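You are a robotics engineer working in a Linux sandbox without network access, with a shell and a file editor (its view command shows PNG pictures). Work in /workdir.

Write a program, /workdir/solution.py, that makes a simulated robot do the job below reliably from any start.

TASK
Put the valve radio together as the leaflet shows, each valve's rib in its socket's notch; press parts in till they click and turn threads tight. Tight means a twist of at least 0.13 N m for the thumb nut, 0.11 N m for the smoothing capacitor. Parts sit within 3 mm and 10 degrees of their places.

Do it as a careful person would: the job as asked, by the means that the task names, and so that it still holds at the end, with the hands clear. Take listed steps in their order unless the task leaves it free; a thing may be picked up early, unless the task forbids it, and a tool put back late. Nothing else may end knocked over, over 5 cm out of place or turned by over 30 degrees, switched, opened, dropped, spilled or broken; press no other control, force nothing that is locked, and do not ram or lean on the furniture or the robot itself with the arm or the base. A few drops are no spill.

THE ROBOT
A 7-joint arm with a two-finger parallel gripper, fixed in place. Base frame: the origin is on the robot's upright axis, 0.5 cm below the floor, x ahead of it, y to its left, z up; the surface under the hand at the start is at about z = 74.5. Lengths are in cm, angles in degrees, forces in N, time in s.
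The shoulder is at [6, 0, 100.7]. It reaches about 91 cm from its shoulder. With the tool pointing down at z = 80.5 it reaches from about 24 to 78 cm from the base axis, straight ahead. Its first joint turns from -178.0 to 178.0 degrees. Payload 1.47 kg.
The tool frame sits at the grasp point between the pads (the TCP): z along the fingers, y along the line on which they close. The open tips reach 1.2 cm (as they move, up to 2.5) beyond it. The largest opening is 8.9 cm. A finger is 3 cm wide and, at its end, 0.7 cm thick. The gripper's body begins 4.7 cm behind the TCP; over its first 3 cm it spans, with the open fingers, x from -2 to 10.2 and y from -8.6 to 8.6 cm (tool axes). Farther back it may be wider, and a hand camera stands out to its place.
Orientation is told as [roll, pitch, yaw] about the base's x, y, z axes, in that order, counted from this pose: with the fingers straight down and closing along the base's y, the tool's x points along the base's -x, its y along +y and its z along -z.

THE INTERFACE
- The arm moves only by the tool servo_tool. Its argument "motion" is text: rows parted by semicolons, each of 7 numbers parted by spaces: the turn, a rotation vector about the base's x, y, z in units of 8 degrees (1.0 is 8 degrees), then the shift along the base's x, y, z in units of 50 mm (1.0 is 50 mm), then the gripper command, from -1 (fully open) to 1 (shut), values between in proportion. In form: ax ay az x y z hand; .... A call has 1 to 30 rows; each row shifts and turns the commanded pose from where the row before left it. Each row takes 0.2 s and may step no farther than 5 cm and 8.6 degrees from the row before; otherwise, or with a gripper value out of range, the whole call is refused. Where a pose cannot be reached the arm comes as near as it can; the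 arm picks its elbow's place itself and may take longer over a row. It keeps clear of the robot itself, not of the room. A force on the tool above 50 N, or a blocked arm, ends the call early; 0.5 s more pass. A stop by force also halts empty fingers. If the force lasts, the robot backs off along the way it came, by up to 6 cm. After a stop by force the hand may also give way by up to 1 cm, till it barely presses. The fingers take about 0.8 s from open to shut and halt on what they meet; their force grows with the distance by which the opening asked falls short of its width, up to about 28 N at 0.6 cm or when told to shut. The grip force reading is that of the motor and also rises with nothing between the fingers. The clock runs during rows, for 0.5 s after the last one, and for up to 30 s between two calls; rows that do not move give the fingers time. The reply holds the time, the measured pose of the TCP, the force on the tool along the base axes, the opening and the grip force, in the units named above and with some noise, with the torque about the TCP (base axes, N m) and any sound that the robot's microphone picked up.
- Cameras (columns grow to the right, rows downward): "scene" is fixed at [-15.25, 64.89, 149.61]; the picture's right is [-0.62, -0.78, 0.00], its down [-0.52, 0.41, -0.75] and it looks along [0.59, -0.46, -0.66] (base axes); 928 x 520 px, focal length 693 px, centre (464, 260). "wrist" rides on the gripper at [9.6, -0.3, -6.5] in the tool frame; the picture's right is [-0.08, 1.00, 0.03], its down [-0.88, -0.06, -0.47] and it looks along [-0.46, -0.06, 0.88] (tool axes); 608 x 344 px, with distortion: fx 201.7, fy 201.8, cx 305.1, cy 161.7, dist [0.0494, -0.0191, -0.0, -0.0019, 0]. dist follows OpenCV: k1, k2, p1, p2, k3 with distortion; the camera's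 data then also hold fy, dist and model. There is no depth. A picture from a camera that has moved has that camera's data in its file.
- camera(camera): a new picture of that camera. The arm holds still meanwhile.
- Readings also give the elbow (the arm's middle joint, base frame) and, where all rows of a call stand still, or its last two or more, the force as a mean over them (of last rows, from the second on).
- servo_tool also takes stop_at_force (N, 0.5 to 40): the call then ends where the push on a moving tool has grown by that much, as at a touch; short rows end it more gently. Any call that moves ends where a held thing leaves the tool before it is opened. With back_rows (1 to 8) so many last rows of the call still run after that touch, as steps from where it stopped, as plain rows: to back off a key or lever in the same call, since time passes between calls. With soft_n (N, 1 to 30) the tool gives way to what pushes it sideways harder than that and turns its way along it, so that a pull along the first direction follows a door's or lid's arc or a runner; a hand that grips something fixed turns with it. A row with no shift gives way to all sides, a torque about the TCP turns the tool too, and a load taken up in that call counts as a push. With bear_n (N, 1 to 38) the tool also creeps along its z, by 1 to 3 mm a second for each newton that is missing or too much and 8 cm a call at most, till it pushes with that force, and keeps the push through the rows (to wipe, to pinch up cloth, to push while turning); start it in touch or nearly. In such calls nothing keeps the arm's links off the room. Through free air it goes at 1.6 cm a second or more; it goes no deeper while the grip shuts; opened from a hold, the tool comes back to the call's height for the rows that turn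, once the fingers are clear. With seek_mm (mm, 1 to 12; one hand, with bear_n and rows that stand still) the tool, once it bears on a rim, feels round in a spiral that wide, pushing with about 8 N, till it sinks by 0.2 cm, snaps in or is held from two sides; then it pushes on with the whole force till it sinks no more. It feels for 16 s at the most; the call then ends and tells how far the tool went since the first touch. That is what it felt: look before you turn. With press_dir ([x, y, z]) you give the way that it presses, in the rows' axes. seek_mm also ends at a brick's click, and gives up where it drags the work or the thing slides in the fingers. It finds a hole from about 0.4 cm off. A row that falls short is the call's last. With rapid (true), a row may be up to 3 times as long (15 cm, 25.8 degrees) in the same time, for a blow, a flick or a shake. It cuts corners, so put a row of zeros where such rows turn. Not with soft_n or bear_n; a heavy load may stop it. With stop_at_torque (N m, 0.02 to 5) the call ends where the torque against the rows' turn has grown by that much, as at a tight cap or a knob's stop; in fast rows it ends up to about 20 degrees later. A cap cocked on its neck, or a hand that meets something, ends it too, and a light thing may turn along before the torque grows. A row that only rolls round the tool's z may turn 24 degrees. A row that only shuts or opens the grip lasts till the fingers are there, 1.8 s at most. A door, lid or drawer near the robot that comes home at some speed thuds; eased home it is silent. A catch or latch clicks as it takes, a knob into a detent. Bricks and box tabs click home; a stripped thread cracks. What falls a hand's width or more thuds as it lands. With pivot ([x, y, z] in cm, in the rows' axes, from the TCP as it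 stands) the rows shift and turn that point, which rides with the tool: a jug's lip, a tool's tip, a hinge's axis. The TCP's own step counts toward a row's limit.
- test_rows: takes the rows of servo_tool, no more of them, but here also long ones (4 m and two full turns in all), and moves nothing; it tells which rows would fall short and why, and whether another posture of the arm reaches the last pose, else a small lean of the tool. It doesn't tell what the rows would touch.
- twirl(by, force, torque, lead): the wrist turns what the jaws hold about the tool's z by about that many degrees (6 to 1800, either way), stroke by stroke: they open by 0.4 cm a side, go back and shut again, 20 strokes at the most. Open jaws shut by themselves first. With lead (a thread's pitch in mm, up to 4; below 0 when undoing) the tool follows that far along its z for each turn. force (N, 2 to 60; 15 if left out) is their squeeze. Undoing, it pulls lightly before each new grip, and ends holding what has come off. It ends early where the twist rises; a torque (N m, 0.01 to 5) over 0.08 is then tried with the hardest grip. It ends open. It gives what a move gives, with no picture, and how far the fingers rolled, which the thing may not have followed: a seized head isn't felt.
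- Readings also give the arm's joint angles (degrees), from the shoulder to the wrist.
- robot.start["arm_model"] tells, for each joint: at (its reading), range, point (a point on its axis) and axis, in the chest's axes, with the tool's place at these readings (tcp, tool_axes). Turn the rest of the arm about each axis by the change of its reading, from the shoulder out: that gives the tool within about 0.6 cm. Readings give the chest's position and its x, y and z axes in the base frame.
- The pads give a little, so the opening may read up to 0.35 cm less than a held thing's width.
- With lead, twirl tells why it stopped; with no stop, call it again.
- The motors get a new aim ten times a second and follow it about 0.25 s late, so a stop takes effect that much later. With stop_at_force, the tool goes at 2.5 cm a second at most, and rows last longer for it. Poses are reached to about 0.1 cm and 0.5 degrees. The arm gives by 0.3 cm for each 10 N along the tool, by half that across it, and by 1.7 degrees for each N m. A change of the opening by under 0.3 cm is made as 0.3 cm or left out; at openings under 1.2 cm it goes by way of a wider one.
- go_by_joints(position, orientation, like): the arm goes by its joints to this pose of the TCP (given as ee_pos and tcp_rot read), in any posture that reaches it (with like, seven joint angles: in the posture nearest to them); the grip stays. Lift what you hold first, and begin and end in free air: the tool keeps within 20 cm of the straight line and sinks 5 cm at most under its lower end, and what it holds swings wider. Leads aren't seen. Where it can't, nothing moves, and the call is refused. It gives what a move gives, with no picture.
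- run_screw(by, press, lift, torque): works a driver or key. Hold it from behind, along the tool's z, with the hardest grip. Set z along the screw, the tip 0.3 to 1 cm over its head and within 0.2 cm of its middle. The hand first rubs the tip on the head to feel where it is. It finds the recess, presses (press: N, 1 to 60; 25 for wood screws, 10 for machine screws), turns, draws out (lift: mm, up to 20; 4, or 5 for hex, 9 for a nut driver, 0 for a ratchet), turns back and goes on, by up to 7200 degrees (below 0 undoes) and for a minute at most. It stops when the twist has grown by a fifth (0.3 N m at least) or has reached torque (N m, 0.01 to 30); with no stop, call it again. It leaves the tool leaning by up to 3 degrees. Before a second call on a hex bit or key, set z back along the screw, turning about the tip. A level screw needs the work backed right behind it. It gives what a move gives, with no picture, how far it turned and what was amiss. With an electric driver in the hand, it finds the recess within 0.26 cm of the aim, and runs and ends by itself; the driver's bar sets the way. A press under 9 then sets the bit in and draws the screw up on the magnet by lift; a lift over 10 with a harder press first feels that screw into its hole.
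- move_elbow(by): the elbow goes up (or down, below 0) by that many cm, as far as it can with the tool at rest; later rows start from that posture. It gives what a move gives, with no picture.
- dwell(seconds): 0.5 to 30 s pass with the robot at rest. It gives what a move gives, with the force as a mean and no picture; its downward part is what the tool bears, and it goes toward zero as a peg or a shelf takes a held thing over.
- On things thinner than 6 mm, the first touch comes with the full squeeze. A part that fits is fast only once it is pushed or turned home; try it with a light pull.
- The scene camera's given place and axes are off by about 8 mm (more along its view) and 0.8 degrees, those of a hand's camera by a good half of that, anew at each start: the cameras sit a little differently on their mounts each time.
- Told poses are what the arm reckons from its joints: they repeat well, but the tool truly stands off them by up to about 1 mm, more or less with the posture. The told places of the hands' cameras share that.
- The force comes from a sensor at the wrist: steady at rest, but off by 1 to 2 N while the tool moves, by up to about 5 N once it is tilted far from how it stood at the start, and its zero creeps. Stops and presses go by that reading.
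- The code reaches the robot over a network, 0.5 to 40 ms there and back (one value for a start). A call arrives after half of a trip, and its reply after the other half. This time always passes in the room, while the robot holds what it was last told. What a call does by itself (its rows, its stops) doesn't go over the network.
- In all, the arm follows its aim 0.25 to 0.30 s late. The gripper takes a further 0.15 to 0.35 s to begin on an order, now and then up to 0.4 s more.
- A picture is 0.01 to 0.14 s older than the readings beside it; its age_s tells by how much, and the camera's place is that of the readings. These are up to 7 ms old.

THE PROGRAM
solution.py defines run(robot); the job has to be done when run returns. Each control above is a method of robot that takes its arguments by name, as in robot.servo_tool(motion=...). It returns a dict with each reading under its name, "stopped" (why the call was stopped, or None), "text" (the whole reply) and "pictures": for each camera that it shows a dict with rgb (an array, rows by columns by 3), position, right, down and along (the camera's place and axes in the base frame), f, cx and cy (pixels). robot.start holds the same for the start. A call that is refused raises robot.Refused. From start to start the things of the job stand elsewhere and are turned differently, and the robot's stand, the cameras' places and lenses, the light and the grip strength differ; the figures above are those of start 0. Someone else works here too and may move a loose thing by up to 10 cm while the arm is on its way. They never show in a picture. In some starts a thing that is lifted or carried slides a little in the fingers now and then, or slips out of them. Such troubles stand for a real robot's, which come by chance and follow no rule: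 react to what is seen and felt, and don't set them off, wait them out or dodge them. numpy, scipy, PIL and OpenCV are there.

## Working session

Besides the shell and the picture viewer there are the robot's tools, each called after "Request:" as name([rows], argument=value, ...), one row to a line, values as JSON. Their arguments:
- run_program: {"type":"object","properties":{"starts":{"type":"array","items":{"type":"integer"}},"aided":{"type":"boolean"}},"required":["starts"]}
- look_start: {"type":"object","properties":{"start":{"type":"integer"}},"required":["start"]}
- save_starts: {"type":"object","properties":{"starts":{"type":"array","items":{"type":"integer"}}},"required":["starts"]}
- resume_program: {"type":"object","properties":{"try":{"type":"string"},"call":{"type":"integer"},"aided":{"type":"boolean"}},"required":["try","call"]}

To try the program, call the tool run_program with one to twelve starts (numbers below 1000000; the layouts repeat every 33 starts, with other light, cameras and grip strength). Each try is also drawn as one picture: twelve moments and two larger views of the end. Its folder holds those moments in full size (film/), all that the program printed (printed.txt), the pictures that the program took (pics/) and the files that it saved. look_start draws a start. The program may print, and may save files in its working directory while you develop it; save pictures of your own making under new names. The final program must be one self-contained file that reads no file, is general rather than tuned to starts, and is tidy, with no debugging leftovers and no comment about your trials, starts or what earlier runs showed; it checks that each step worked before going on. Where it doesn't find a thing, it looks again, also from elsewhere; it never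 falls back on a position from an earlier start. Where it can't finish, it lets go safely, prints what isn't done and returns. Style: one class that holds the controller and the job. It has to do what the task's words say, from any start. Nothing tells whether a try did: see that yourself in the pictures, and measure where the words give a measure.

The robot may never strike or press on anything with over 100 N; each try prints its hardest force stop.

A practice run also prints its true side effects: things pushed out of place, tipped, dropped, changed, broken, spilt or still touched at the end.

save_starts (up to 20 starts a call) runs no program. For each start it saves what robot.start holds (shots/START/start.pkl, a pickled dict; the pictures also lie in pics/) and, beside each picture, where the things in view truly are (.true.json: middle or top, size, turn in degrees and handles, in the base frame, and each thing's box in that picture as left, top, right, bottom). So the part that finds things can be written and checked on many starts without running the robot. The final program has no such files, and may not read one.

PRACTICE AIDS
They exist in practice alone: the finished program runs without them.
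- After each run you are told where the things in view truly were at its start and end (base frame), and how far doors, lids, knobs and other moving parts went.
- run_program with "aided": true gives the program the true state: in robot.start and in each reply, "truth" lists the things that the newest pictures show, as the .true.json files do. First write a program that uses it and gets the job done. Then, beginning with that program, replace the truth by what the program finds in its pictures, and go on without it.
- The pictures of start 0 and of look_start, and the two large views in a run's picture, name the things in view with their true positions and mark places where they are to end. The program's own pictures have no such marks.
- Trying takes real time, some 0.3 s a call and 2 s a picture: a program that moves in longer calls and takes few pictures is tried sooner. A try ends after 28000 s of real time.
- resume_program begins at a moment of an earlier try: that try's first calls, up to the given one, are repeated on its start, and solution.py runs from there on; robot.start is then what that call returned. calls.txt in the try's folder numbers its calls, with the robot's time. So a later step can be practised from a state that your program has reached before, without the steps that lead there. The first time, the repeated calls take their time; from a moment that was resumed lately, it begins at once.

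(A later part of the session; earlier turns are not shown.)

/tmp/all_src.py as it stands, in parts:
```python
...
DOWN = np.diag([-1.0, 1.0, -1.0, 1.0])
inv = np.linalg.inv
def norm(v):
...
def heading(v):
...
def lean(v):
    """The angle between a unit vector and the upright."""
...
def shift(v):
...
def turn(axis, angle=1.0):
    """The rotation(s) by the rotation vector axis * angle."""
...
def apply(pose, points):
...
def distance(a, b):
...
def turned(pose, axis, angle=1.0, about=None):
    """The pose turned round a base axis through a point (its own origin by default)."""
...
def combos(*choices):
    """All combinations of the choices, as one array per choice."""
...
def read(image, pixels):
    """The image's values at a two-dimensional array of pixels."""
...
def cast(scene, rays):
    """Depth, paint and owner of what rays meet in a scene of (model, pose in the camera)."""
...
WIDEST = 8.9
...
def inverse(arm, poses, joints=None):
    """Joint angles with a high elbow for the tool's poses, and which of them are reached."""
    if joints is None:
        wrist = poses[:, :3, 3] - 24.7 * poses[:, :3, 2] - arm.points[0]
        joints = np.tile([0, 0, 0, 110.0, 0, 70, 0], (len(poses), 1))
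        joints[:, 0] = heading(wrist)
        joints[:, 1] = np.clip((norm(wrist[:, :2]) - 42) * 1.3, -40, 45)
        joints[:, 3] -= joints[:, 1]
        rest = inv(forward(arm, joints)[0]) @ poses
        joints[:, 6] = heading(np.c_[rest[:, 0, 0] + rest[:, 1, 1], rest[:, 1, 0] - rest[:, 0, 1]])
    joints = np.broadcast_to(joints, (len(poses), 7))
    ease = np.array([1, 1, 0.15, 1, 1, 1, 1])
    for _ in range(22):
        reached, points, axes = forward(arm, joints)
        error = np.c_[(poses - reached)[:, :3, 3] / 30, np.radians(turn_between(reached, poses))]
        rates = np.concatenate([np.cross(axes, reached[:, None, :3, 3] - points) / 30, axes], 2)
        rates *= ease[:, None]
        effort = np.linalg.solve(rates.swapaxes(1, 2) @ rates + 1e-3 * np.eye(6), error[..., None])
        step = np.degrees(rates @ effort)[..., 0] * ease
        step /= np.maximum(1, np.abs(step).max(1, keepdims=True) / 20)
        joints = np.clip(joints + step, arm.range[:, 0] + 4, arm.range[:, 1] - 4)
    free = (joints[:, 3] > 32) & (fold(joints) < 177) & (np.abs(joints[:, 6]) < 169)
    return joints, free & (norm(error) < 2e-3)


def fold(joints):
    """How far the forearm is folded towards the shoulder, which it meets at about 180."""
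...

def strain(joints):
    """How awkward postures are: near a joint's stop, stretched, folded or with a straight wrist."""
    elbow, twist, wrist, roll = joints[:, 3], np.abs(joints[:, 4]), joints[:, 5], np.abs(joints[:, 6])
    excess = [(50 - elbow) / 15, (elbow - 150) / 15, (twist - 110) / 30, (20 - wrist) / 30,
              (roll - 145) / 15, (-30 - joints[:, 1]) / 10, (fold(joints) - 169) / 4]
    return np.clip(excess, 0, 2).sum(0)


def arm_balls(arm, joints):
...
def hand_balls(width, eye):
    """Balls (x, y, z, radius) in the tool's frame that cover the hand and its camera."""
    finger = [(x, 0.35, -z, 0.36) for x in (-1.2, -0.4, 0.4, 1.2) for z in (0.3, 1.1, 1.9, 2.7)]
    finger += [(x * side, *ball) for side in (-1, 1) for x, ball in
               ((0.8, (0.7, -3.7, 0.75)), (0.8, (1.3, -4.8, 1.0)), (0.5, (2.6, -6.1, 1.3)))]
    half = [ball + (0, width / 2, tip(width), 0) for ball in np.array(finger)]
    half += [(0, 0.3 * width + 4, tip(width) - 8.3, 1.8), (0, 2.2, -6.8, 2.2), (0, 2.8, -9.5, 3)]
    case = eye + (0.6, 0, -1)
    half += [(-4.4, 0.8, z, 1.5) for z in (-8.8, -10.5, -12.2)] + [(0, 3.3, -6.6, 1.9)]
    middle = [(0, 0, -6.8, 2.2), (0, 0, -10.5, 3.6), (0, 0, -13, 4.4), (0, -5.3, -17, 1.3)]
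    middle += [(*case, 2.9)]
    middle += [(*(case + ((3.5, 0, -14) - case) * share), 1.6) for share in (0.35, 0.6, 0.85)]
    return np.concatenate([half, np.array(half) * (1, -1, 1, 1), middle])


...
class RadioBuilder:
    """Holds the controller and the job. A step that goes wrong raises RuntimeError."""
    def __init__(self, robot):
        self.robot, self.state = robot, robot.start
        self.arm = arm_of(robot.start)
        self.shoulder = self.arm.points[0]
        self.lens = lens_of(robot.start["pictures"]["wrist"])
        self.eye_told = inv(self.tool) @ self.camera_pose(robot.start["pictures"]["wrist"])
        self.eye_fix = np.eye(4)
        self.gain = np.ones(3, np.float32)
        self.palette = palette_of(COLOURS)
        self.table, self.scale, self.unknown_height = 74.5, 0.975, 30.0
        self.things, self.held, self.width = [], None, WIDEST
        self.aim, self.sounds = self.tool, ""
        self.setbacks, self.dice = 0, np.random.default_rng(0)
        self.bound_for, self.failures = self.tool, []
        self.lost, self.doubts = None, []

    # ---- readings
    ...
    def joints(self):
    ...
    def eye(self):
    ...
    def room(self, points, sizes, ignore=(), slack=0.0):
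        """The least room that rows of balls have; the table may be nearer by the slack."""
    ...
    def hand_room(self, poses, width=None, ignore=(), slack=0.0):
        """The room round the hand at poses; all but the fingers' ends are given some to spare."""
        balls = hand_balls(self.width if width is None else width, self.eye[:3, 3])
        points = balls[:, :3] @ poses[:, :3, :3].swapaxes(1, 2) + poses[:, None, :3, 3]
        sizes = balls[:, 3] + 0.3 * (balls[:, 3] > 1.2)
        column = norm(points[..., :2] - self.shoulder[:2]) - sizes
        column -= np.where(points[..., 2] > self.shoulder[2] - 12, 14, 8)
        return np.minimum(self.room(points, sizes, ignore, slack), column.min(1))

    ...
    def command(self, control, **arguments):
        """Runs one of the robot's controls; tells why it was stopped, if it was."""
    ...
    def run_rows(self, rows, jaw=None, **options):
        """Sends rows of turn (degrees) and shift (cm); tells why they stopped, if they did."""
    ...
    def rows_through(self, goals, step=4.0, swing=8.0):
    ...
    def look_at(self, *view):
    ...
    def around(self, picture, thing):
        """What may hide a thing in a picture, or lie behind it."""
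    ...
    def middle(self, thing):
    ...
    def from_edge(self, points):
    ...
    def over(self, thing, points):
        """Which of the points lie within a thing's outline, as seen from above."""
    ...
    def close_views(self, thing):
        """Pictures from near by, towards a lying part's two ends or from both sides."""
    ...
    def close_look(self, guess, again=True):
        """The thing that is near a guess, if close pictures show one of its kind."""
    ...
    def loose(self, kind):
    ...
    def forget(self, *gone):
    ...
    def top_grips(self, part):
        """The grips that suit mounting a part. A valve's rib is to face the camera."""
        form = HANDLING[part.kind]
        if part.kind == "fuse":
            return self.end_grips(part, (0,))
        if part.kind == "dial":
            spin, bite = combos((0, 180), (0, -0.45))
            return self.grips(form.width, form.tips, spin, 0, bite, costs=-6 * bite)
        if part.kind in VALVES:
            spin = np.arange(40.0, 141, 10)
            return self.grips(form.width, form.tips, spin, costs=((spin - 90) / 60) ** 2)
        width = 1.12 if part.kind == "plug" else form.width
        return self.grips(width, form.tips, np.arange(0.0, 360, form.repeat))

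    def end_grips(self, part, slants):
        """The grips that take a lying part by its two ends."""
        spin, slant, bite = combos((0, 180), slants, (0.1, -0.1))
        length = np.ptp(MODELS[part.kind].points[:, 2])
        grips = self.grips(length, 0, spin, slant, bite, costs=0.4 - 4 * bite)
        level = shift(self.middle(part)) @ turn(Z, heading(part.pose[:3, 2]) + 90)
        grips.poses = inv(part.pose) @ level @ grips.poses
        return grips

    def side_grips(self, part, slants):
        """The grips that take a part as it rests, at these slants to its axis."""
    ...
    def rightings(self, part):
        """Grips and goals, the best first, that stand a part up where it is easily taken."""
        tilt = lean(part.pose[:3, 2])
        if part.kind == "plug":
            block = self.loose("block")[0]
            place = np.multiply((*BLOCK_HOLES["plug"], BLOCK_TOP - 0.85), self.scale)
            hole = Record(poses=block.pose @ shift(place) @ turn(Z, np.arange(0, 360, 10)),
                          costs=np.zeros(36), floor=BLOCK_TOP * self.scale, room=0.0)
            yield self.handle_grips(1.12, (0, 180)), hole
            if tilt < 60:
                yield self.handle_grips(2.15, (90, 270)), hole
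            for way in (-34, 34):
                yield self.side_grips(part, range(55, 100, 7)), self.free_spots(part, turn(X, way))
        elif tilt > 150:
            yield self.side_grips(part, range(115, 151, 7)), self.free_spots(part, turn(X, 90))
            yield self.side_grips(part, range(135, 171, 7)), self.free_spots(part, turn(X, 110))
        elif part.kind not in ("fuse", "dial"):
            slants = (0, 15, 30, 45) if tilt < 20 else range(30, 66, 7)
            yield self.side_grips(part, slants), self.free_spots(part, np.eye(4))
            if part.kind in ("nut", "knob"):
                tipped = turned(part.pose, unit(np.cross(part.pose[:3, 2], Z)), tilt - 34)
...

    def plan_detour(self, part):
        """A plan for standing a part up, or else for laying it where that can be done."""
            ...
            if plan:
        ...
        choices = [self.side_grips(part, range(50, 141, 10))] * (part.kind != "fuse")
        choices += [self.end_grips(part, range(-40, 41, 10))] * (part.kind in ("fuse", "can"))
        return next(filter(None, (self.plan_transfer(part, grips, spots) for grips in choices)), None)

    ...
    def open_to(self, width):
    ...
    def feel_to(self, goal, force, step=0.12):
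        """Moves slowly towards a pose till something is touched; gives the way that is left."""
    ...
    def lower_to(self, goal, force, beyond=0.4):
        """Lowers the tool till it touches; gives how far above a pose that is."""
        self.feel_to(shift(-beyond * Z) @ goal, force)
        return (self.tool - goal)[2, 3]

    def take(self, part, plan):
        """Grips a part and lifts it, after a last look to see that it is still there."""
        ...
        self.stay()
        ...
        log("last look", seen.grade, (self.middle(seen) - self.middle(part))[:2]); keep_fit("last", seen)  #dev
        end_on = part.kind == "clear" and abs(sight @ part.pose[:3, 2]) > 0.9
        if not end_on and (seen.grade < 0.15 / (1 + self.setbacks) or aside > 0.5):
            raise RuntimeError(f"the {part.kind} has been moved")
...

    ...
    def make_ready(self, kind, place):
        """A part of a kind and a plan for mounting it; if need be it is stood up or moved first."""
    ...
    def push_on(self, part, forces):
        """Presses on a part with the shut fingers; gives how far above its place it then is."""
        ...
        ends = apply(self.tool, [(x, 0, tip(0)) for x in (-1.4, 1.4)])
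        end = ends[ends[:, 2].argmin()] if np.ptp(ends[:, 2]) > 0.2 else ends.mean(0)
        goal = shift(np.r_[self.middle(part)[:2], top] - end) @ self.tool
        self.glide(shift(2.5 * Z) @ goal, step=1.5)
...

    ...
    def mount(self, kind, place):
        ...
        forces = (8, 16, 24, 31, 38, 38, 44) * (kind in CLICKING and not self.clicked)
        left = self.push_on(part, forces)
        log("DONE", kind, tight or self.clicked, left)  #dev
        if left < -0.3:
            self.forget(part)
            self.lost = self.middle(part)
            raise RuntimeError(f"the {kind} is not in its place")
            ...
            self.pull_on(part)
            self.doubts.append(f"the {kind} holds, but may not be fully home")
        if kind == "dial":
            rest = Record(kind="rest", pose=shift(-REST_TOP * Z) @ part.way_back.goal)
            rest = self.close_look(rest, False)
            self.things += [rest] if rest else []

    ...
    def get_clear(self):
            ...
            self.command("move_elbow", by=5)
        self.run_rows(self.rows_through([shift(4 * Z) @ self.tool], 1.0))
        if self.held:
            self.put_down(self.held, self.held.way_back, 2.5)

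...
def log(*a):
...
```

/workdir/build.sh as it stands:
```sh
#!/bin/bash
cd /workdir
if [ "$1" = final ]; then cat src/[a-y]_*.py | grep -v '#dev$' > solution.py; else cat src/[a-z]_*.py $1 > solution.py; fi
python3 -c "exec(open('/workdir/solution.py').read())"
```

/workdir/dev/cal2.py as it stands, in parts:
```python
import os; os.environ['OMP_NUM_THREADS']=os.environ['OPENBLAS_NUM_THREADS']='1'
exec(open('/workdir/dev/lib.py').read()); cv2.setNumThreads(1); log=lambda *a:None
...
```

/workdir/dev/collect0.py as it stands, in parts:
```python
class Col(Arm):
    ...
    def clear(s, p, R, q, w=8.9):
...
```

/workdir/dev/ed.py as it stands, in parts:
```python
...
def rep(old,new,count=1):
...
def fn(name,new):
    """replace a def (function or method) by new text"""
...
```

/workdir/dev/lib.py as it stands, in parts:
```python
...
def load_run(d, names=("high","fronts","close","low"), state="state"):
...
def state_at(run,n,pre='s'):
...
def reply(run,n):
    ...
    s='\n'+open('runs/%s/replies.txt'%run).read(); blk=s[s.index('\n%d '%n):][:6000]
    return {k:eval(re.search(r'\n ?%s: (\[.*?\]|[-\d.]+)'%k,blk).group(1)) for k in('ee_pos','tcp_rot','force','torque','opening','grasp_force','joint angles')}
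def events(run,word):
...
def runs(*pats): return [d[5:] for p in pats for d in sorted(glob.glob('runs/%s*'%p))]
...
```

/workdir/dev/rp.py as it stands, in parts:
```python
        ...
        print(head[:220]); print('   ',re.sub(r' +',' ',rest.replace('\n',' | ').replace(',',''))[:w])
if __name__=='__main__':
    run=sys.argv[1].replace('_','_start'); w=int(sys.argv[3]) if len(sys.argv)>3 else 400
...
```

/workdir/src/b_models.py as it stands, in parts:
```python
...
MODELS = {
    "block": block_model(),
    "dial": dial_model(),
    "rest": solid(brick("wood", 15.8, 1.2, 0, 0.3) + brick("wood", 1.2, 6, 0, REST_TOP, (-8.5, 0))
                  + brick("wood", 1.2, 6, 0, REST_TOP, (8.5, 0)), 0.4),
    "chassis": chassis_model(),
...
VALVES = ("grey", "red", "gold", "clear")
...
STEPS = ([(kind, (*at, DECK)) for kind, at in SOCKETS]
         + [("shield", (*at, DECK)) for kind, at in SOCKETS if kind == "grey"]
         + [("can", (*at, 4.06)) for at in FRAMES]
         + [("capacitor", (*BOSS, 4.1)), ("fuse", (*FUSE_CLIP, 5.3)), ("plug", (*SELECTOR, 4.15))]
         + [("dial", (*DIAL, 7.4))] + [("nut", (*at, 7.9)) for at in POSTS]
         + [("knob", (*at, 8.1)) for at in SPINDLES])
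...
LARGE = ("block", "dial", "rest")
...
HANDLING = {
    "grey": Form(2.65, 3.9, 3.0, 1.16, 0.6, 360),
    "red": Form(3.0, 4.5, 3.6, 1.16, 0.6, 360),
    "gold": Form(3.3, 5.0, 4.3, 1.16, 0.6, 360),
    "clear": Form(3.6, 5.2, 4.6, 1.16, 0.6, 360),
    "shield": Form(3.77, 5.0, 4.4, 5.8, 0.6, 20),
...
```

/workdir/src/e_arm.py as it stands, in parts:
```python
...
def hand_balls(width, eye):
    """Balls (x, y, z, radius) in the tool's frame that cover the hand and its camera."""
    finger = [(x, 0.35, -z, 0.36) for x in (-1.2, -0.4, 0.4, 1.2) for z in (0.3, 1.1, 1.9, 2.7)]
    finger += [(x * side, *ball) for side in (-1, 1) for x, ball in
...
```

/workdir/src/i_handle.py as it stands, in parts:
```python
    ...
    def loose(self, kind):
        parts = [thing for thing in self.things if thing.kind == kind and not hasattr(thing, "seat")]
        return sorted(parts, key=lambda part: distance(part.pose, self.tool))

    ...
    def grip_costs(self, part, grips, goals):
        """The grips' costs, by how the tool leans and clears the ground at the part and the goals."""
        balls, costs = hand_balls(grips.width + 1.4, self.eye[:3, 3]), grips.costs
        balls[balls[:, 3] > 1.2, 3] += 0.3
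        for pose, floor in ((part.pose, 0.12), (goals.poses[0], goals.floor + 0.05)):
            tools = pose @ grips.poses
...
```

```bash
cd /workdir && python3 - <<'E'
exec(open('dev/ed.py').read())
rep('''        """Lowers the tool till it touches; gives how far above a pose that is."""
        self.feel_to(shift(-beyond * Z) @ goal, force)
        return (self.tool - goal)[2, 3]''','''        """Lowers the tool till it touches; gives how far above a pose that is."""
        self.feel_to(shift((self.felt_offset - beyond) * Z) @ goal, force)
        return (self.tool - goal)[2, 3] - self.felt_offset''')
rep('''        self.lost, self.doubts = None, []''','''        self.lost, self.doubts = None, []
        self.felt_offset = 0.0  # how much higher things are felt than they are seen''')
rep('''        end = ends[ends[:, 2].argmin()] if np.ptp(ends[:, 2]) > 0.2 else ends.mean(0)
''','''        on_corner = np.ptp(ends[:, 2]) > 0.2 and part.kind not in (*VALVES, "fuse")
        end = ends[ends[:, 2].argmin()] if on_corner else ends.mean(0)
''')
rep('''        left = self.push_on(part, forces)
        log("DONE", kind, tight or self.clicked, left)  #dev
        if left < -0.3:''','''        left = self.push_on(part, forces)
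        if forces and left < -0.3:  # the fingers may have slid off it
            left = self.push_on(part, ())
        log("DONE", kind, tight or self.clicked, left)  #dev
        if left < -0.3:''')
rep('''            self.doubts.append(f"the {kind} holds, but may not be fully home")
''','''            self.doubts.append(f"the {kind} holds, but may not be fully home")
        elif self.clicked:
            self.felt_offset += 0.3 * min(left, 0.2)
''')
rep('''            rest = self.close_look(rest, False)
            self.things += [rest] if rest else []''','''            rest = self.close_look(rest, False) or rest
            self.things.append(rest)''')
# hand
rep('''    middle += [(*case, 2.9)]
''','''    middle += [(2.6, 0, -6.6, 1.9), (5, 0, -7.4, 2), (*case, 2.9)]
''')
rep('''        column = norm(points[..., :2] - self.shoulder[:2]) - sizes
        column -= np.where(points[..., 2] > self.shoulder[2] - 12, 14, 8)
''','''        column = norm(points[..., :2] - self.shoulder[:2]) - sizes - 9.5
''')
rep('''    free = (joints[:, 3] > 32) & (fold(joints) < 177) & (np.abs(joints[:, 6]) < 169)
    return joints, free & (norm(error) < 2e-3)''','''    free = (joints[:, 0] < 104) & (joints[:, 3] > 32) & (fold(joints) < 177)
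    return joints, free & (np.abs(joints[:, 6]) < 169) & (norm(error) < 2e-3)''')
fn('strain','''def strain(joints):
    """How awkward postures are: near a stop, stretched, folded or with a straight wrist."""
    waist, shoulder, _, elbow, twist, wrist, roll = joints.T
    excess = [(50 - elbow) / 15, (elbow - 150) / 15, (abs(twist) - 110) / 30, (20 - wrist) / 30,
              (abs(roll) - 145) / 15, (-30 - shoulder) / 10, (fold(joints) - 169) / 4,
              (waist + 0.6 * np.maximum(roll - 110, 0) - 97) / 10]
    return np.clip(excess, 0, 2).sum(0)
''')
rep('''        self.run_rows(self.rows_through([shift(4 * Z) @ self.tool], 1.0))
        if self.held:
            self.put_down''','''        for by in (3, -1):
            if "robot" not in str(self.run_rows(self.rows_through([shift(4 * Z) @ self.tool], 1))):
                break
            self.command("move_elbow", by=by)  # the arm is too near its own body
        if self.held:
            self.put_down''')
rep('''        end_on = part.kind == "clear" and abs(sight @ part.pose[:3, 2]) > 0.9
        if not end_on and (seen.grade''','''        ray = apply(inv(picture.pose), [self.middle(part)])
        hidden = cast(self.around(picture, part)[:-1], ray)[0][0] < 1
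        hidden |= part.kind == "clear" and abs(sight @ part.pose[:3, 2]) > 0.9
        if not hidden and (seen.grade''')
fn('end_grips','''    def end_grips(self, part, slants):
        """The grips that take a lying part by its two ends."""
        holds = [(0.1, -0.1), (0,)] if part.kind == "fuse" else [(0.4, 0.7, 1.0), (0, -0.5, 0.5)]
        spin, slant, bite, aside = combos((0, 180), slants, *holds)
        length = np.ptp(MODELS[part.kind].points[:, 2])
        grips = self.grips(length, 0, spin, slant, bite, aside, 4 * (bite.max() - bite) + abs(aside))
        level = shift(self.middle(part)) @ turn(Z, heading(part.pose[:3, 2]) + 90)
        grips.poses = inv(part.pose) @ level @ grips.poses
        return grips
''')
rep('''        choices += [self.end_grips(part, range(-40, 41, 10))] * (part.kind in ("fuse", "can"))
''','''        choices += [self.end_grips(part, range(-60, 61, 10))] * bool(abs(part.pose[2, 2]) < 0.3)
''')
rep("slants = (0, 15, 30, 45) if tilt < 20","slants = (0, 7, 15, 30, 45) if tilt < 20")
E
./build.sh; python3 - <<'E'
exec(open('/workdir/dev/lib.py').read())
b=state_at('017_start50',352,'t'); p=b.loose('clear')[0]; b.failures=[]; b.setbacks=0
pl=b.plan_detour(p); print(pl.take.joints,pl.width,inv(pl.grip)[:3,3])
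E
python3 dev/way.py 017_49:784 017_52:1077; ls dev
```

```text
plan clear 3.16 lean 30.0 30.0 to [19.89 65.07 74.35] 83.14
[68.88 74.03 -0.01 46.92 -0.15 29.06  0.28] 8.370069692721504 [-0.25 -4.16  0.84]
017_49:784 [-24.7 -17.2   0.5 164.9   3.4  48.3 155.8] -> [ -71.   22.    0.  115.   23.   37. -106.] [ True] [26.12 -8.2  79.62] [ 27.37 -51.61  83.46] fold [116.69]
level 10
   [-0.64  2.44  2.44  6.99  0.    2.44  7.01]
   [-0.64  2.44  2.44  6.99  0.    2.44  7.01]
   [-0.64  2.44  2.44  6.99  0.    2.44  7.01]
joint 90
   [-0.64  2.44  2.44  6.98  0.    2.44  7.01]
   [-0.64  2.44  2.44  6.98  0.    2.44  7.01]
   [-0.64  2.44  2.44  6.98  0.    2.44  7.01]
017_52:1077 [-12.4 -14.4   2.7 155.8   8.9  56.5 108.2] -> [  3. -19.   0. 167.  -9.  46. 160.] [ True] [31.02 -1.93 82.73] [27.97 -0.87 79.59] fold [166.77]
level 10
   [-0.25  1.09   inf  6.19  0.97  1.15  1.09]
   [-0.25  1.09   inf  6.19  0.97  1.15  1.09]
   [-0.21  1.09   inf  6.19  0.98  1.15  1.09]
joint 72
   [-0.25  1.09   inf  6.19  0.97  1.15  1.09]
   [-0.25  1.09   inf  6.19  0.97  1.15  1.09]
   [-0.25  1.09   inf  6.19  0.97  1.15  1.09]
arm0.py
ba.py
base0.py
cal.py
cal2.py
collect0.py
cols.py
colstats.py
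crop.py
det.py
diag.py
ed.py
exp.py
exp_settle.py
fit23.py
fm.py
hand.py
inhand.py
kin0.py
lg.sh
lib.py
look1.py
looks.py
mont.py
moves.py
plans.py
planv.py
pv.py
refine.py
replies.py
rp.py
slid.py
sum.py
way.py
```

```bash
cd /workdir && python3 - <<'E'
exec(open('dev/ed.py').read())
rep('''    finger = [(x, 0.35, -z, 0.36)''','''    width = min(width, WIDEST)
    finger = [(x, 0.35, -z, 0.36)''')
rep('''        balls, costs = hand_balls(grips.width + 1.4, self.eye[:3, 3]), grips.costs
        balls[balls[:, 3] > 1.2, 3] += 0.3
''','''        open_, shut = (hand_balls(grips.width + margin, self.eye[:3, 3]) for margin in (1.4, 0))
        balls, costs = np.concatenate([open_, shut - (0, 0, 0, 0.1)]), grips.costs
        balls[balls[:, 3] > 1.2, 3] += 0.3
''')
E
./build.sh; cat dev/plans.py
```

```text
exec(open('/workdir/dev/lib.py').read())
ims=[];L=[]
for s,d in list(survey_dirs().items())[int(sys.argv[1]):int(sys.argv[2])]:
    b,P=load_run(d)
    u,v=np.meshgrid(np.arange(-62,62,0.15),np.arange(34,-24,-0.15))
    pts=apply(b.chassis.pose,np.stack([u,v,0*u+1.5],-1))
    ims.append(gam(plan_view(P['low'],[p.image for p in P['low']],pts,30)[0],1.0));L.append(s)
mont(ims,2,labels=L)
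```

```bash
cd /workdir && cat > dev/dry.py <<'E'
# planning only: dry.py runs-pattern seeds
import os; os.environ['OMP_NUM_THREADS']=os.environ['OPENBLAS_NUM_THREADS']='1'
exec(open('/workdir/dev/lib.py').read()); cv2.setNumThreads(1); OUT=[]; log=lambda *a:OUT.append(a)
class Dry(RadioBuilder):
    def put(s,pose,joints):
        s.state=dict(s.state,**{'ee_pos':pose[:3,3],'tcp_rot':Rotation.from_matrix((pose@DOWN)[:3,:3]).as_euler('xyz',degrees=True),'joint angles':inverse(s.arm,pose[None],joints)[0][0]}); s.aim=pose
    def glide(s,*g,step=0): pass
    def swing(s,a,b): pass
    def travel(s,goal,joints): RadioBuilder.travel(s,goal,joints); s.put(goal,joints)
    def stay(s,*a,**k): pass
    def snap(s): return 1
    def locate(s,kind):
        p=s.loose(kind)[0]; v=s.close_views(p)
        if len(v)<2: s.notes.append('%s views %d'%(kind,len(v)))
        return p
    def read_dial(s,d): d.pose=d.pose@turn(Z,180*s.dice.integers(2))
    def find_rib(s,v): v.pose=v.pose@turn(Z,360*s.dice.random()); return True
    def take(s,part,plan):
        s.open_to(plan.width+1.4); s.travel(plan.take.pose@shift(-3.5*Z),plan.take.joints); s.put(shift(3*Z)@plan.take.pose,plan.take.joints)
        s.held,part.grip,part.width=part,inv(plan.grip),plan.width; s.count+=1; s.back=plan.take
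    def put_down(s,part,plan,height=7):
        s.travel(shift(height*Z)@plan.leave.pose,plan.leave.joints); part.pose=plan.goal; s.open_to(plan.width+1); s.put(plan.leave.pose@shift(-4.5*Z),plan.leave.joints)
        if part.kind=='plug' and abs(lean(part.pose[:3,2])-34)<5: pass
def one(job):
    run,seed=job; b=load_run('runs/'+run,(),os.path.basename(sorted(glob.glob('runs/%s/s0*.pkl'%run))[0])[:-4])[0]; b.__class__=Dry
    b.dice=np.random.default_rng(seed); b.notes=[]; b.failures=[]; b.felt_offset=0; b.count=0; b.chassis=b.things[0]; b.bound_for=b.tool
    for t in b.things[2:]*bool(seed):
        if t.kind not in LARGE and not any(b.over(k,b.middle(t)) for k in b.loose('block')):
            for _ in range(9):
                pose=turned(t.pose,Z,360*b.dice.random(),b.middle(t))
                if seed>=10: pose=shift(np.r_[b.dice.uniform(-6,6,2),0])@pose
                pts=apply(pose,MODELS[t.kind].points[::9]*b.scale)
                if b.room(pts[None],0.,[t],99)[0]>1 and b.from_edge(pts).min()>1 and norm((pts.mean(0)-b.shoulder)[:2])<85: t.pose=pose; break
    for kind,place in STEPS:
        if not b.loose(kind): continue
        b.failures=[]
        for b.setbacks in range(5):
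            c=b.count
            try:
                part,plan=b.make_ready(kind,place); b.take(part,plan); b.put_down(part,plan,HANDLING[kind].entry+2.5); part.seat=inv(b.chassis.pose)@plan.goal; b.open_to(0)
                if b.count-c>3: b.notes.append('%s x%d'%(kind,b.count-c))
                break
            except RuntimeError as e:
                if b.held: b.held=None; b.put(b.back.pose@shift(-4.5*Z),b.back.joints)
                b.failures.append(b.bound_for); err=str(e)[9:22]; b.look_at(b.middle(b.chassis),30)
        else:
            p=b.loose(kind)[0]; err='FAIL '+err+str(np.round(apply(inv(b.chassis.pose),b.middle(p))))+' r%.0f t%.0f'%(norm((b.middle(p)-b.shoulder)[:2]),lean(p.pose[:3,2]))
            pickle.dump({k:v for k,v in b.__dict__.items() if k!='chart'},open('/tmp/dry_%s_%d_%s.pkl'%(run[9:],seed,kind),'wb')); b.forget(p)
        if b.setbacks: b.notes.append('%s %d %s'%(kind,b.setbacks,err))
    if b.notes: print(run[9:],seed,b.count,b.notes,flush=True)
if __name__=='__main__':
    from multiprocessing import Pool
    J=[(r,int(s)) for s in sys.argv[2].split(',') for r in runs(*sys.argv[1].split(',')) if glob.glob('runs/%s/s0*.pkl'%r)]
    with Pool(2) as p: p.map(one,J,1)
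    print(len(J),'jobs')
E
time timeout 570 python3 dev/dry.py 015,016,017 0,1,2
```

```text
24 0 34 ['nut x4']
27 0 35 ['nut x4', 'nut x4']
43 0 30 ['can x4']
27 1 37 ['nut x5', 'nut x5']
38 1 28 ['grey x4']
44 1 30 ['can x4']
real	9m30.014s
user	0m0.257s
sys	0m0.064s
```

```bash
cd /workdir && pkill -f dry.py; python3 - <<'E'
__name__='x'; exec(open('/workdir/dev/dry.py').read())
for job,k in ((('015_start27',0),'nut'),(('016_start43',0),'can'),(('016_start38',1),'grey')):
    t=time.time(); OUT.clear(); one(job); print(time.time()-t)
    for o in OUT:
        if o[0]=='plan' and o[1]==k: print(*[np.round(x,1) if not isinstance(x,str) else x for x in o])
E
```

```text
27 0 35 ['nut x4', 'nut x4']
22.779464960098267
plan nut 23.8 lean 0.8 0.8 to [30.8 44.8 75.8] 109.2
plan nut 8.3 lean 59.2 16.0 to [28.  45.  75.1] 34.0
plan nut 5.7 lean 4.0 30.0 to [27.8 47.3 74.6] 0.0
plan nut 1.5 lean 0.0 0.0 to [28.6 29.2 82. ] 0.0
plan nut 27.0 lean 0.5 0.5 to [ 68.3 -12.5  75.9] 110.5
plan nut 8.9 lean 60.5 16.0 to [ 70.5 -10.   75.1] 34.0
plan nut 7.0 lean 4.0 30.0 to [ 67.8 -12.7  74.6] 0.0
plan nut 1.5 lean 0.0 0.0 to [43.3 13.1 82. ] 0.0
43 0 30 ['can x4']
23.93636465072632
plan can 3.8 lean 0.1 0.1 to [ 63.4 -11.4  76.3] 89.9
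plan can 5.0 lean 31.9 58.0 to [59.4 -6.5 74.9] 0.0
plan can 4.7 lean 22.5 65.0 to [61.9  3.5 74.9] 0.0
plan can 0.1 lean 0.0 0.0 to [ 56.4 -20.7  78.8] 0.0
plan can 0.1 lean 0.0 0.0 to [ 52.7 -25.5  78.8] 0.0
38 1 28 ['grey x4']
15.320488452911377
plan grey 5.6 lean 43.7 44.0 to [53.4 35.9 73.4] 0.0
plan grey 3.5 lean 1.9 1.9 to [48.2 46.1 74.6] 88.1
plan grey 4.9 lean 44.1 44.0 to [43.4 50.9 73.4] 0.0
plan grey 1.2 lean 0.0 0.0 to [52.2 12.9 77.3] 0.0
plan grey 1.4 lean 0.0 0.0 to [52.4  6.6 77.3] 0.0
```

```bash
cd /workdir && python3 - <<'E'
exec(open('dev/ed.py').read())
rep("        return sorted(parts, key=lambda part: distance(part.pose, self.tool))","        return sorted(parts, key=lambda p: (lean(p.pose[:3, 2]) > 20, distance(p.pose, self.tool)))")
E
cp -r src src_old3; ./build.sh dev/exp.py
```

```text
(no output)
```

Request:
run_program(starts=[57,58,59,60,61,62,63,64], aided=true)

```text
start 57: the program ran to its end; ended at 4741 s after 2909 calls; force stops 0; side effects: gram nut0 on the floor; picture: runs/019_start57/film.png
truly, at the start (base frame, cm): radio chassis middle [33.4, 32.8, 79.0], turned -37.0 degrees; round shield middle [18.4, 49.4, 77.6], turned 2.0 degrees; round shield middle [-5.6, 58.8, 77.6], turned -57.0 degrees; dial plate middle [58.7, 4.4, 75.8], turned -136.0 degrees; grey radio valve middle [45.2, 43.6, 75.7], turned -103.0 degrees; grey radio valve middle [5.2, 54.0, 75.6], turned 130.0 degrees; red radio valve middle [0.5, 46.9, 75.8], turned -157.0 degrees; gold radio valve middle [25.4, 58.7, 76.0], turned 15.0 degrees; clear radio valve middle [23.8, 71.5, 76.1], turned -127.0 degrees; square coil can middle [16.3, 65.0, 75.9], turned -144.0 degrees; cream knob middle [13.1, 41.7, 75.3], turned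 -62.0 degrees; thumb nut middle [22.4, 21.8, 75.0], turned 85.0 degrees; square coil can middle [12.5, 57.5, 75.9], turned 52.0 degrees; cream knob middle [6.8, 68.0, 75.3], turned -80.0 degrees; thumb nut middle [70.6, 8.6, 75.0], turned -155.0 degrees; smoothing capacitor middle [51.6, 36.0, 75.8], turned 172.0 degrees
truly, at the end (base frame, cm): radio chassis middle [33.1, 32.5, 79.0], turned -38.0 degrees; round shield middle [31.0, 42.7, 81.5], turned 111.0 degrees; round shield middle [26.1, 46.6, 81.5], turned 41.0 degrees; dial plate middle [26.3, 30.3, 81.9], turned -38.0 degrees; grey radio valve middle [30.9, 42.6, 81.1], turned -40.0 degrees; grey radio valve middle [5.2, 54.0, 75.6], turned 130.0 degrees; red radio valve middle [22.7, 54.7, 75.9], turned -145.0 degrees; gold radio valve middle [40.7, 34.9, 82.0], turned -37.0 degrees; clear radio valve middle [43.3, 24.4, 82.5], turned -36.0 degrees; square coil can middle [24.7, 39.8, 81.3], turned -38.0 degrees; cream knob middle [31.5, 26.1, 83.2], turned 90.0 degrees; square coil can middle [29.6, 36.0, 81.3], turned -128.0 degrees; cream knob middle [21.1, 34.4, 83.2], turned -39.0 degrees; thumb nut middle [17.5, 37.3, 82.7], turned 82.0 degrees; smoothing capacitor middle [34.5, 32.1, 81.7], turned 165.0 degrees; voltage link middle [38.7, 28.7, 80.0], turned -38.0 degrees
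real 3360 cpu 429

start 58: the program ran to its end; ended at 4711 s after 2927 calls; force stops 0; side effects: none; picture: runs/019_start58/film.png
truly, at the start (base frame, cm): radio chassis middle [44.2, -20.3, 79.6], turned -136.0 degrees; round shield middle [60.2, 9.3, 78.2], turned -152.0 degrees; round shield middle [62.9, 4.4, 78.2], turned 99.0 degrees; dial plate middle [15.8, -47.4, 76.2], turned -55.0 degrees; grey radio valve middle [76.5, -8.5, 76.1], turned -17.0 degrees; grey radio valve middle [72.7, -18.0, 76.1], turned -99.0 degrees; red radio valve middle [64.0, -7.6, 76.2], turned -140.0 degrees; gold radio valve middle [57.5, -30.1, 76.5], turned -143.0 degrees; clear radio valve middle [71.7, -2.3, 76.6], turned 175.0 degrees; square coil can middle [85.8, -14.5, 76.4], turned -165.0 degrees; cream knob middle [23.6, -21.0, 75.8], turned -101.0 degrees; thumb nut middle [11.8, -29.9, 75.4], turned 41.0 degrees; square coil can middle [71.0, 7.1, 76.4], turned -64.0 degrees; cream knob middle [80.0, 1.9, 75.8], turned 46.0 degrees; thumb nut middle [81.7, 8.7, 75.4], turned -72.0 degrees; smoothing capacitor middle [40.0, -50.4, 76.3], turned -55.0 degrees
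truly, at the end (base frame, cm): radio chassis middle [44.2, -20.3, 79.6], turned -136.0 degrees; round shield middle [59.8, -14.9, 82.3], turned 153.0 degrees; round shield middle [63.4, -0.2, 78.2], turned -150.0 degrees; dial plate middle [42.8, -12.8, 82.7], turned -137.0 degrees; grey radio valve middle [55.0, -19.4, 81.9], turned -137.0 degrees; red radio valve middle [50.3, -24.0, 82.4], turned -138.0 degrees; gold radio valve middle [45.6, -28.6, 82.8], turned -134.0 degrees; clear radio valve middle [34.3, -29.8, 83.3], turned -140.0 degrees; square coil can middle [5.9, -53.3, 76.4], turned 86.0 degrees; cream knob middle [47.7, -8.0, 84.1], turned -164.0 degrees; square coil can middle [52.9, -12.5, 82.1], turned -46.0 degrees; cream knob middle [9.8, 17.1, 6.0], turned 90.0 degrees; thumb nut middle [51.3, -4.6, 83.5], turned -138.0 degrees; smoothing capacitor middle [39.2, -56.9, 76.3], turned -147.0 degrees; voltage link middle [36.4, -7.5, 76.1], turned 126.0 degrees; cartridge fuse middle [18.9, -33.8, 77.4], turned -129.0 degrees
real 3721 cpu 340

start 59: the program ran to its end; ended at 3679 s after 2336 calls; force stops 0; side effects: none; picture: runs/019_start59/film.png
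truly, at the start (base frame, cm): radio chassis middle [41.9, 22.9, 79.0], turned -56.0 degrees; round shield middle [25.9, 56.7, 77.7], turned -26.0 degrees; round shield middle [21.1, 31.2, 77.7], turned -23.0 degrees; dial plate middle [64.9, -5.4, 75.9], turned 61.0 degrees; grey radio valve middle [47.3, 47.7, 75.7], turned -44.0 degrees; grey radio valve middle [46.3, 65.3, 75.7], turned 169.0 degrees; red radio valve middle [39.4, 50.5, 75.9], turned -67.0 degrees; gold radio valve middle [18.4, 67.9, 76.1], turned 44.0 degrees; clear radio valve middle [31.2, 45.5, 76.2], turned -134.0 degrees; square coil can middle [21.9, 36.2, 77.4], turned -76.0 degrees; cream knob middle [49.2, -7.0, 75.5], turned -33.0 degrees; thumb nut middle [37.3, 64.0, 75.2], turned -66.0 degrees; square coil can middle [20.7, 44.5, 76.0], turned 27.0 degrees; cream knob middle [37.2, 56.4, 75.5], turned 106.0 degrees; thumb nut middle [48.1, -1.2, 75.2], turned -179.0 degrees; smoothing capacitor middle [52.3, 38.4, 75.9], turned 104.0 degrees
truly, at the end (base frame, cm): radio chassis middle [41.6, 22.9, 79.0], turned -57.0 degrees; round shield middle [39.5, 38.0, 81.5], turned -57.0 degrees; round shield middle [42.9, 32.9, 81.5], turned -86.0 degrees; dial plate middle [34.6, 22.9, 81.8], turned -57.0 degrees; grey radio valve middle [42.7, 32.8, 81.1], turned -55.0 degrees; red radio valve middle [46.0, 27.8, 81.6], turned -57.0 degrees; gold radio valve middle [48.4, 19.9, 79.8], turned -119.0 degrees; clear radio valve middle [39.7, 32.1, 80.1], turned -13.0 degrees; square coil can middle [36.1, 32.2, 81.4], turned -148.0 degrees; cream knob middle [45.5, 14.7, 79.3], turned -159.0 degrees; thumb nut middle [28.7, 32.0, 82.6], turned 99.0 degrees; square coil can middle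 [32.1, 52.6, 76.0], turned 167.0 degrees; cream knob middle [31.1, 28.2, 83.1], turned 87.0 degrees; thumb nut middle [62.8, -10.3, 75.2], turned 45.0 degrees; smoothing capacitor middle [40.3, 26.5, 80.5], turned 115.0 degrees; voltage link middle [45.6, 17.6, 80.0], turned 123.0 degrees
real 2854 cpu 297

start 60: the program ran to its end; ended at 4891 s after 3116 calls; force stops 0; side effects: gram shield0 on the floor; picture: runs/019_start60/film.png
truly, at the start (base frame, cm): radio chassis middle [42.7, 22.4, 79.0], turned -48.0 degrees; round shield middle [15.4, 51.4, 77.7], turned -100.0 degrees; round shield middle [9.2, 51.3, 77.7], turned -57.0 degrees; dial plate middle [72.2, -5.7, 76.0], turned 50.0 degrees; grey radio valve middle [17.2, 63.6, 75.8], turned -123.0 degrees; grey radio valve middle [45.0, 55.6, 75.8], turned 139.0 degrees; red radio valve middle [41.6, 46.8, 75.9], turned 144.0 degrees; gold radio valve middle [58.5, 30.2, 76.2], turned -27.0 degrees; clear radio valve middle [40.4, 68.3, 76.2], turned 79.0 degrees; square coil can middle [18.2, 43.5, 76.0], turned -54.0 degrees; cream knob middle [9.6, 39.3, 75.5], turned 15.0 degrees; thumb nut middle [59.0, -15.6, 75.2], turned 160.0 degrees; square coil can middle [25.5, 46.6, 76.0], turned 112.0 degrees; cream knob middle [43.6, 2.7, 75.5], turned -109.0 degrees; thumb nut middle [47.6, 40.4, 75.2], turned 86.0 degrees; smoothing capacitor middle [64.1, 21.6, 75.9], turned 74.0 degrees
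truly, at the end (base frame, cm): radio chassis middle [42.3, 22.3, 79.0], turned -49.0 degrees; round shield middle [54.1, -2.1, 2.5], turned 173.0 degrees; round shield middle [11.3, 44.6, 76.5], turned 16.0 degrees; dial plate middle [33.2, 12.3, 74.9], turned -53.0 degrees; grey radio valve middle [42.0, 32.2, 81.1], turned -46.0 degrees; grey radio valve middle [33.2, 40.3, 75.8], turned 177.0 degrees; red radio valve middle [46.0, 27.8, 81.6], turned -46.0 degrees; gold radio valve middle [50.0, 23.2, 82.0], turned -47.0 degrees; clear radio valve middle [50.6, 12.8, 82.5], turned -48.0 degrees; square coil can middle [35.6, 30.6, 81.3], turned 41.0 degrees; cream knob middle [39.7, 16.5, 83.3], turned -113.0 degrees; thumb nut middle [28.3, 29.4, 82.6], turned 149.0 degrees; square coil can middle [39.6, 26.1, 81.3], turned 42.0 degrees; cream knob middle [20.4, 37.6, 75.5], turned 63.0 degrees; thumb nut middle [42.7, 13.1, 82.6], turned -174.0 degrees; smoothing capacitor middle [43.5, 21.6, 81.6], turned -117.0 degrees
real 3848 cpu 333

start 61: the program ran to its end; ended at 4943 s after 2802 calls; force stops 0; side effects: none; picture: runs/019_start61/film.png
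truly, at the start (base frame, cm): radio chassis middle [38.4, 21.2, 78.9], turned -84.0 degrees; round shield middle [27.9, 62.4, 77.6], turned -19.0 degrees; round shield middle [29.0, 53.9, 77.6], turned -13.0 degrees; dial plate middle [40.3, -18.5, 76.1], turned -163.0 degrees; grey radio valve middle [24.3, 17.6, 75.8], turned 35.0 degrees; grey radio valve middle [63.7, 49.3, 75.8], turned -173.0 degrees; red radio valve middle [52.3, 35.9, 75.9], turned -40.0 degrees; gold radio valve middle [28.8, 42.0, 76.1], turned 90.0 degrees; clear radio valve middle [56.1, 15.8, 76.2], turned 15.0 degrees; square coil can middle [42.2, 63.5, 76.0], turned -5.0 degrees; cream knob middle [26.6, 7.6, 75.5], turned -88.0 degrees; thumb nut middle [29.0, -1.8, 75.1], turned 41.0 degrees; square coil can middle [38.5, 50.9, 76.0], turned -18.0 degrees; cream knob middle [24.2, 54.1, 75.5], turned -11.0 degrees; thumb nut middle [38.9, 54.9, 75.1], turned 43.0 degrees; smoothing capacitor middle [54.0, 4.3, 75.9], turned -19.0 degrees
truly, at the end (base frame, cm): radio chassis middle [38.1, 21.0, 78.9], turned -85.0 degrees; round shield middle [43.6, 29.2, 81.4], turned 92.0 degrees; round shield middle [43.2, 35.0, 81.4], turned -52.0 degrees; dial plate middle [35.3, 17.6, 79.8], turned -86.0 degrees; red radio valve middle [44.2, 23.2, 81.5], turned -88.0 degrees; gold radio valve middle [44.8, 17.3, 81.8], turned -85.0 degrees; clear radio valve middle [39.3, 8.6, 82.3], turned -85.0 degrees; square coil can middle [38.1, 25.6, 81.2], turned -85.0 degrees; cream knob middle [38.7, 11.4, 79.6], turned 30.0 degrees; thumb nut middle [33.0, 11.9, 78.8], turned -142.0 degrees; square coil can middle [37.6, 31.6, 81.2], turned -174.0 degrees; cream knob middle [31.4, 30.4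, 83.0], turned -14.0 degrees; thumb nut middle [31.0, 34.8, 82.5], turned 177.0 degrees; smoothing capacitor middle [38.7, 19.7, 81.5], turned 13.0 degrees; voltage link middle [39.2, 14.6, 79.9], turned 95.0 degrees; cartridge fuse middle [33.2, 8.0, 79.5], turned 95.0 degrees
real 4106 cpu 345

start 62: the program ran to its end; ended at 4990 s after 3052 calls; force stops 0; side effects: gram shield1 on the floor; gram clear broken; picture: runs/019_start62/film.png
truly, at the start (base frame, cm): radio chassis middle [41.4, 5.8, 78.1], turned -98.0 degrees; round shield middle [60.3, 34.5, 76.7], turned 151.0 degrees; round shield middle [35.6, 42.3, 76.7], turned 53.0 degrees; dial plate middle [41.4, -34.1, 74.9], turned 155.0 degrees; grey radio valve middle [61.5, 24.6, 74.7], turned 109.0 degrees; grey radio valve middle [41.9, 48.0, 74.7], turned -49.0 degrees; red radio valve middle [58.5, 16.8, 74.8], turned 77.0 degrees; gold radio valve middle [50.4, 27.2, 75.1], turned 99.0 degrees; clear radio valve middle [36.4, 30.9, 75.1], turned -151.0 degrees; square coil can middle [51.6, 42.5, 74.9], turned -97.0 degrees; cream knob middle [25.6, -27.4, 74.4], turned -56.0 degrees; thumb nut middle [53.4, 35.5, 74.0], turned 57.0 degrees; square coil can middle [65.1, 44.1, 74.9], turned 122.0 degrees; cream knob middle [30.6, 33.1, 74.4], turned -73.0 degrees; thumb nut middle [44.3, -41.3, 74.0], turned -10.0 degrees; smoothing capacitor middle [56.0, -11.1, 74.8], turned -79.0 degrees
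truly, at the end (base frame, cm): radio chassis middle [41.1, 6.0, 78.1], turned -99.0 degrees; round shield middle [50.0, 19.3, 80.7], turned 173.0 degrees; dial plate middle [38.2, 7.2, 79.1], turned -99.0 degrees; grey radio valve middle [48.9, 13.0, 80.3], turned -102.0 degrees; red radio valve middle [48.0, 6.8, 80.8], turned -100.0 degrees; gold radio valve middle [47.0, 0.5, 81.2], turned -101.0 degrees; square coil can middle [43.3, 17.1, 80.5], turned -99.0 degrees; cream knob middle [26.4, -4.9, 74.8], turned -90.0 degrees; thumb nut middle [37.4, 22.2, 81.9], turned -154.0 degrees; square coil can middle [42.3, 10.8, 80.5], turned -9.0 degrees; cream knob middle [36.7, 17.5, 82.5], turned -160.0 degrees; thumb nut middle [39.5, 22.1, 78.3], turned 113.0 degrees; smoothing capacitor middle [41.4, 4.6, 80.8], turned 76.0 degrees; voltage link middle [40.5, -0.9, 79.2], turned 81.0 degrees; cartridge fuse middle [32.6, -6.2, 78.7], turned -99.0 degrees; dial rest middle [44.2, -30.2, 74.0], turned -45.0 degrees
real 3491 cpu 414

start 63: the program ran to its end; ended at 3777 s after 2308 calls; force stops 0; side effects: gram nut0 on the floor; picture: runs/019_start63/film.png
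truly, at the start (base frame, cm): radio chassis middle [41.9, 8.0, 79.0], turned -102.0 degrees; round shield middle [43.8, 29.8, 77.6], turned -11.0 degrees; round shield middle [32.5, 31.2, 77.6], turned -12.0 degrees; dial plate middle [32.6, -26.8, 75.7], turned -14.0 degrees; grey radio valve middle [62.3, 15.1, 75.5], turned -99.0 degrees; grey radio valve middle [47.0, 56.0, 75.5], turned 55.0 degrees; red radio valve middle [70.1, 52.5, 75.7], turned 107.0 degrees; gold radio valve middle [58.0, 31.2, 75.9], turned 109.0 degrees; clear radio valve middle [41.4, 43.8, 76.0], turned -53.0 degrees; square coil can middle [41.1, 36.8, 75.8], turned -4.0 degrees; cream knob middle [75.2, 40.7, 75.2], turned 55.0 degrees; thumb nut middle [27.0, -34.3, 74.9], turned 66.0 degrees; square coil can middle [59.2, 44.4, 75.8], turned 51.0 degrees; cream knob middle [65.9, 21.1, 75.2], turned 2.0 degrees; thumb nut middle [28.3, 9.4, 74.9], turned 5.0 degrees; smoothing capacitor middle [21.2, -14.7, 75.7], turned 136.0 degrees
truly, at the end (base frame, cm): radio chassis middle [39.4, 8.6, 79.0], turned -99.0 degrees; round shield middle [36.1, 32.4, 76.2], turned 69.0 degrees; round shield middle [48.4, 22.0, 81.6], turned -29.0 degrees; dial plate middle [33.9, 13.6, 81.9], turned -99.0 degrees; grey radio valve middle [47.3, 15.7, 81.2], turned -104.0 degrees; red radio valve middle [46.4, 9.3, 81.7], turned -99.0 degrees; gold radio valve middle [45.5, 3.0, 82.1], turned -102.0 degrees; clear radio valve middle [37.4, -4.7, 82.6], turned -102.0 degrees; square coil can middle [41.7, 19.8, 81.4], turned 171.0 degrees; cream knob middle [32.9, 6.7, 83.4], turned 0.0 degrees; square coil can middle [40.7, 13.5, 81.4], turned -8.0 degrees; cream knob middle [34.9,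 20.3, 83.4], turned 74.0 degrees; thumb nut middle [35.7, 25.0, 82.8], turned 110.0 degrees; smoothing capacitor middle [39.7, 7.1, 81.8], turned 180.0 degrees; voltage link middle [38.9, 1.6, 80.0], turned 82.0 degrees; cartridge fuse middle [30.8, -3.8, 79.6], turned -99.0 degrees
real 2731 cpu 276

start 64: the program ran to its end; ended at 6352 s after 3909 calls; force stops 1, the hardest at 62 N; side effects: none; picture: runs/019_start64/film.png
truly, at the start (base frame, cm): radio chassis middle [38.9, 14.6, 79.2], turned -81.0 degrees; round shield middle [29.3, 64.1, 77.9], turned -149.0 degrees; round shield middle [29.0, 55.3, 77.9], turned 78.0 degrees; dial plate middle [41.5, -21.9, 76.2], turned 11.0 degrees; grey radio valve middle [37.7, 45.6, 75.9], turned -175.0 degrees; grey radio valve middle [50.7, 39.1, 75.9], turned -144.0 degrees; red radio valve middle [20.9, 53.6, 76.0], turned -144.0 degrees; gold radio valve middle [30.5, 39.9, 76.2], turned 62.0 degrees; clear radio valve middle [43.8, 50.1, 76.3], turned -167.0 degrees; square coil can middle [42.1, 38.4, 76.1], turned -174.0 degrees; cream knob middle [29.3, 46.7, 75.6], turned 158.0 degrees; thumb nut middle [44.0, -29.9, 75.3], turned 168.0 degrees; square coil can middle [54.3, 20.6, 76.1], turned 0.0 degrees; cream knob middle [51.3, 51.3, 75.6], turned 176.0 degrees; thumb nut middle [57.6, 0.4, 75.3], turned 167.0 degrees; smoothing capacitor middle [56.4, 13.8, 76.0], turned -152.0 degrees
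truly, at the end (base frame, cm): radio chassis middle [38.9, 14.5, 79.2], turned -82.0 degrees; round shield middle [37.9, 52.9, 77.9], turned -170.0 degrees; round shield middle [30.9, 61.3, 76.6], turned 40.0 degrees; dial plate middle [35.7, 13.0, 81.1], turned -82.0 degrees; grey radio valve middle [44.1, 23.2, 81.3], turned -83.0 degrees; grey radio valve middle [32.3, 32.5, 76.0], turned -87.0 degrees; red radio valve middle [45.1, 17.2, 81.8], turned -78.0 degrees; gold radio valve middle [46.0, 11.1, 82.2], turned -81.0 degrees; clear radio valve middle [40.6, 5.0, 80.2], turned -57.0 degrees; square coil can middle [38.7, 19.3, 81.5], turned -82.0 degrees; cream knob middle [31.5, 23.9, 83.5], turned 86.0 degrees; thumb nut middle [30.8, 28.5, 82.8], turned -125.0 degrees; square coil can middle [37.8, 25.4, 81.5], turned -81.0 degrees; cream knob middle [36.2, 22.0, 80.6], turned 92.0 degrees; thumb nut middle [38.2, 22.0, 79.1], turned -22.0 degrees; smoothing capacitor middle [47.2, 7.8, 79.8], turned -43.0 degrees
real 4994 cpu 501
```

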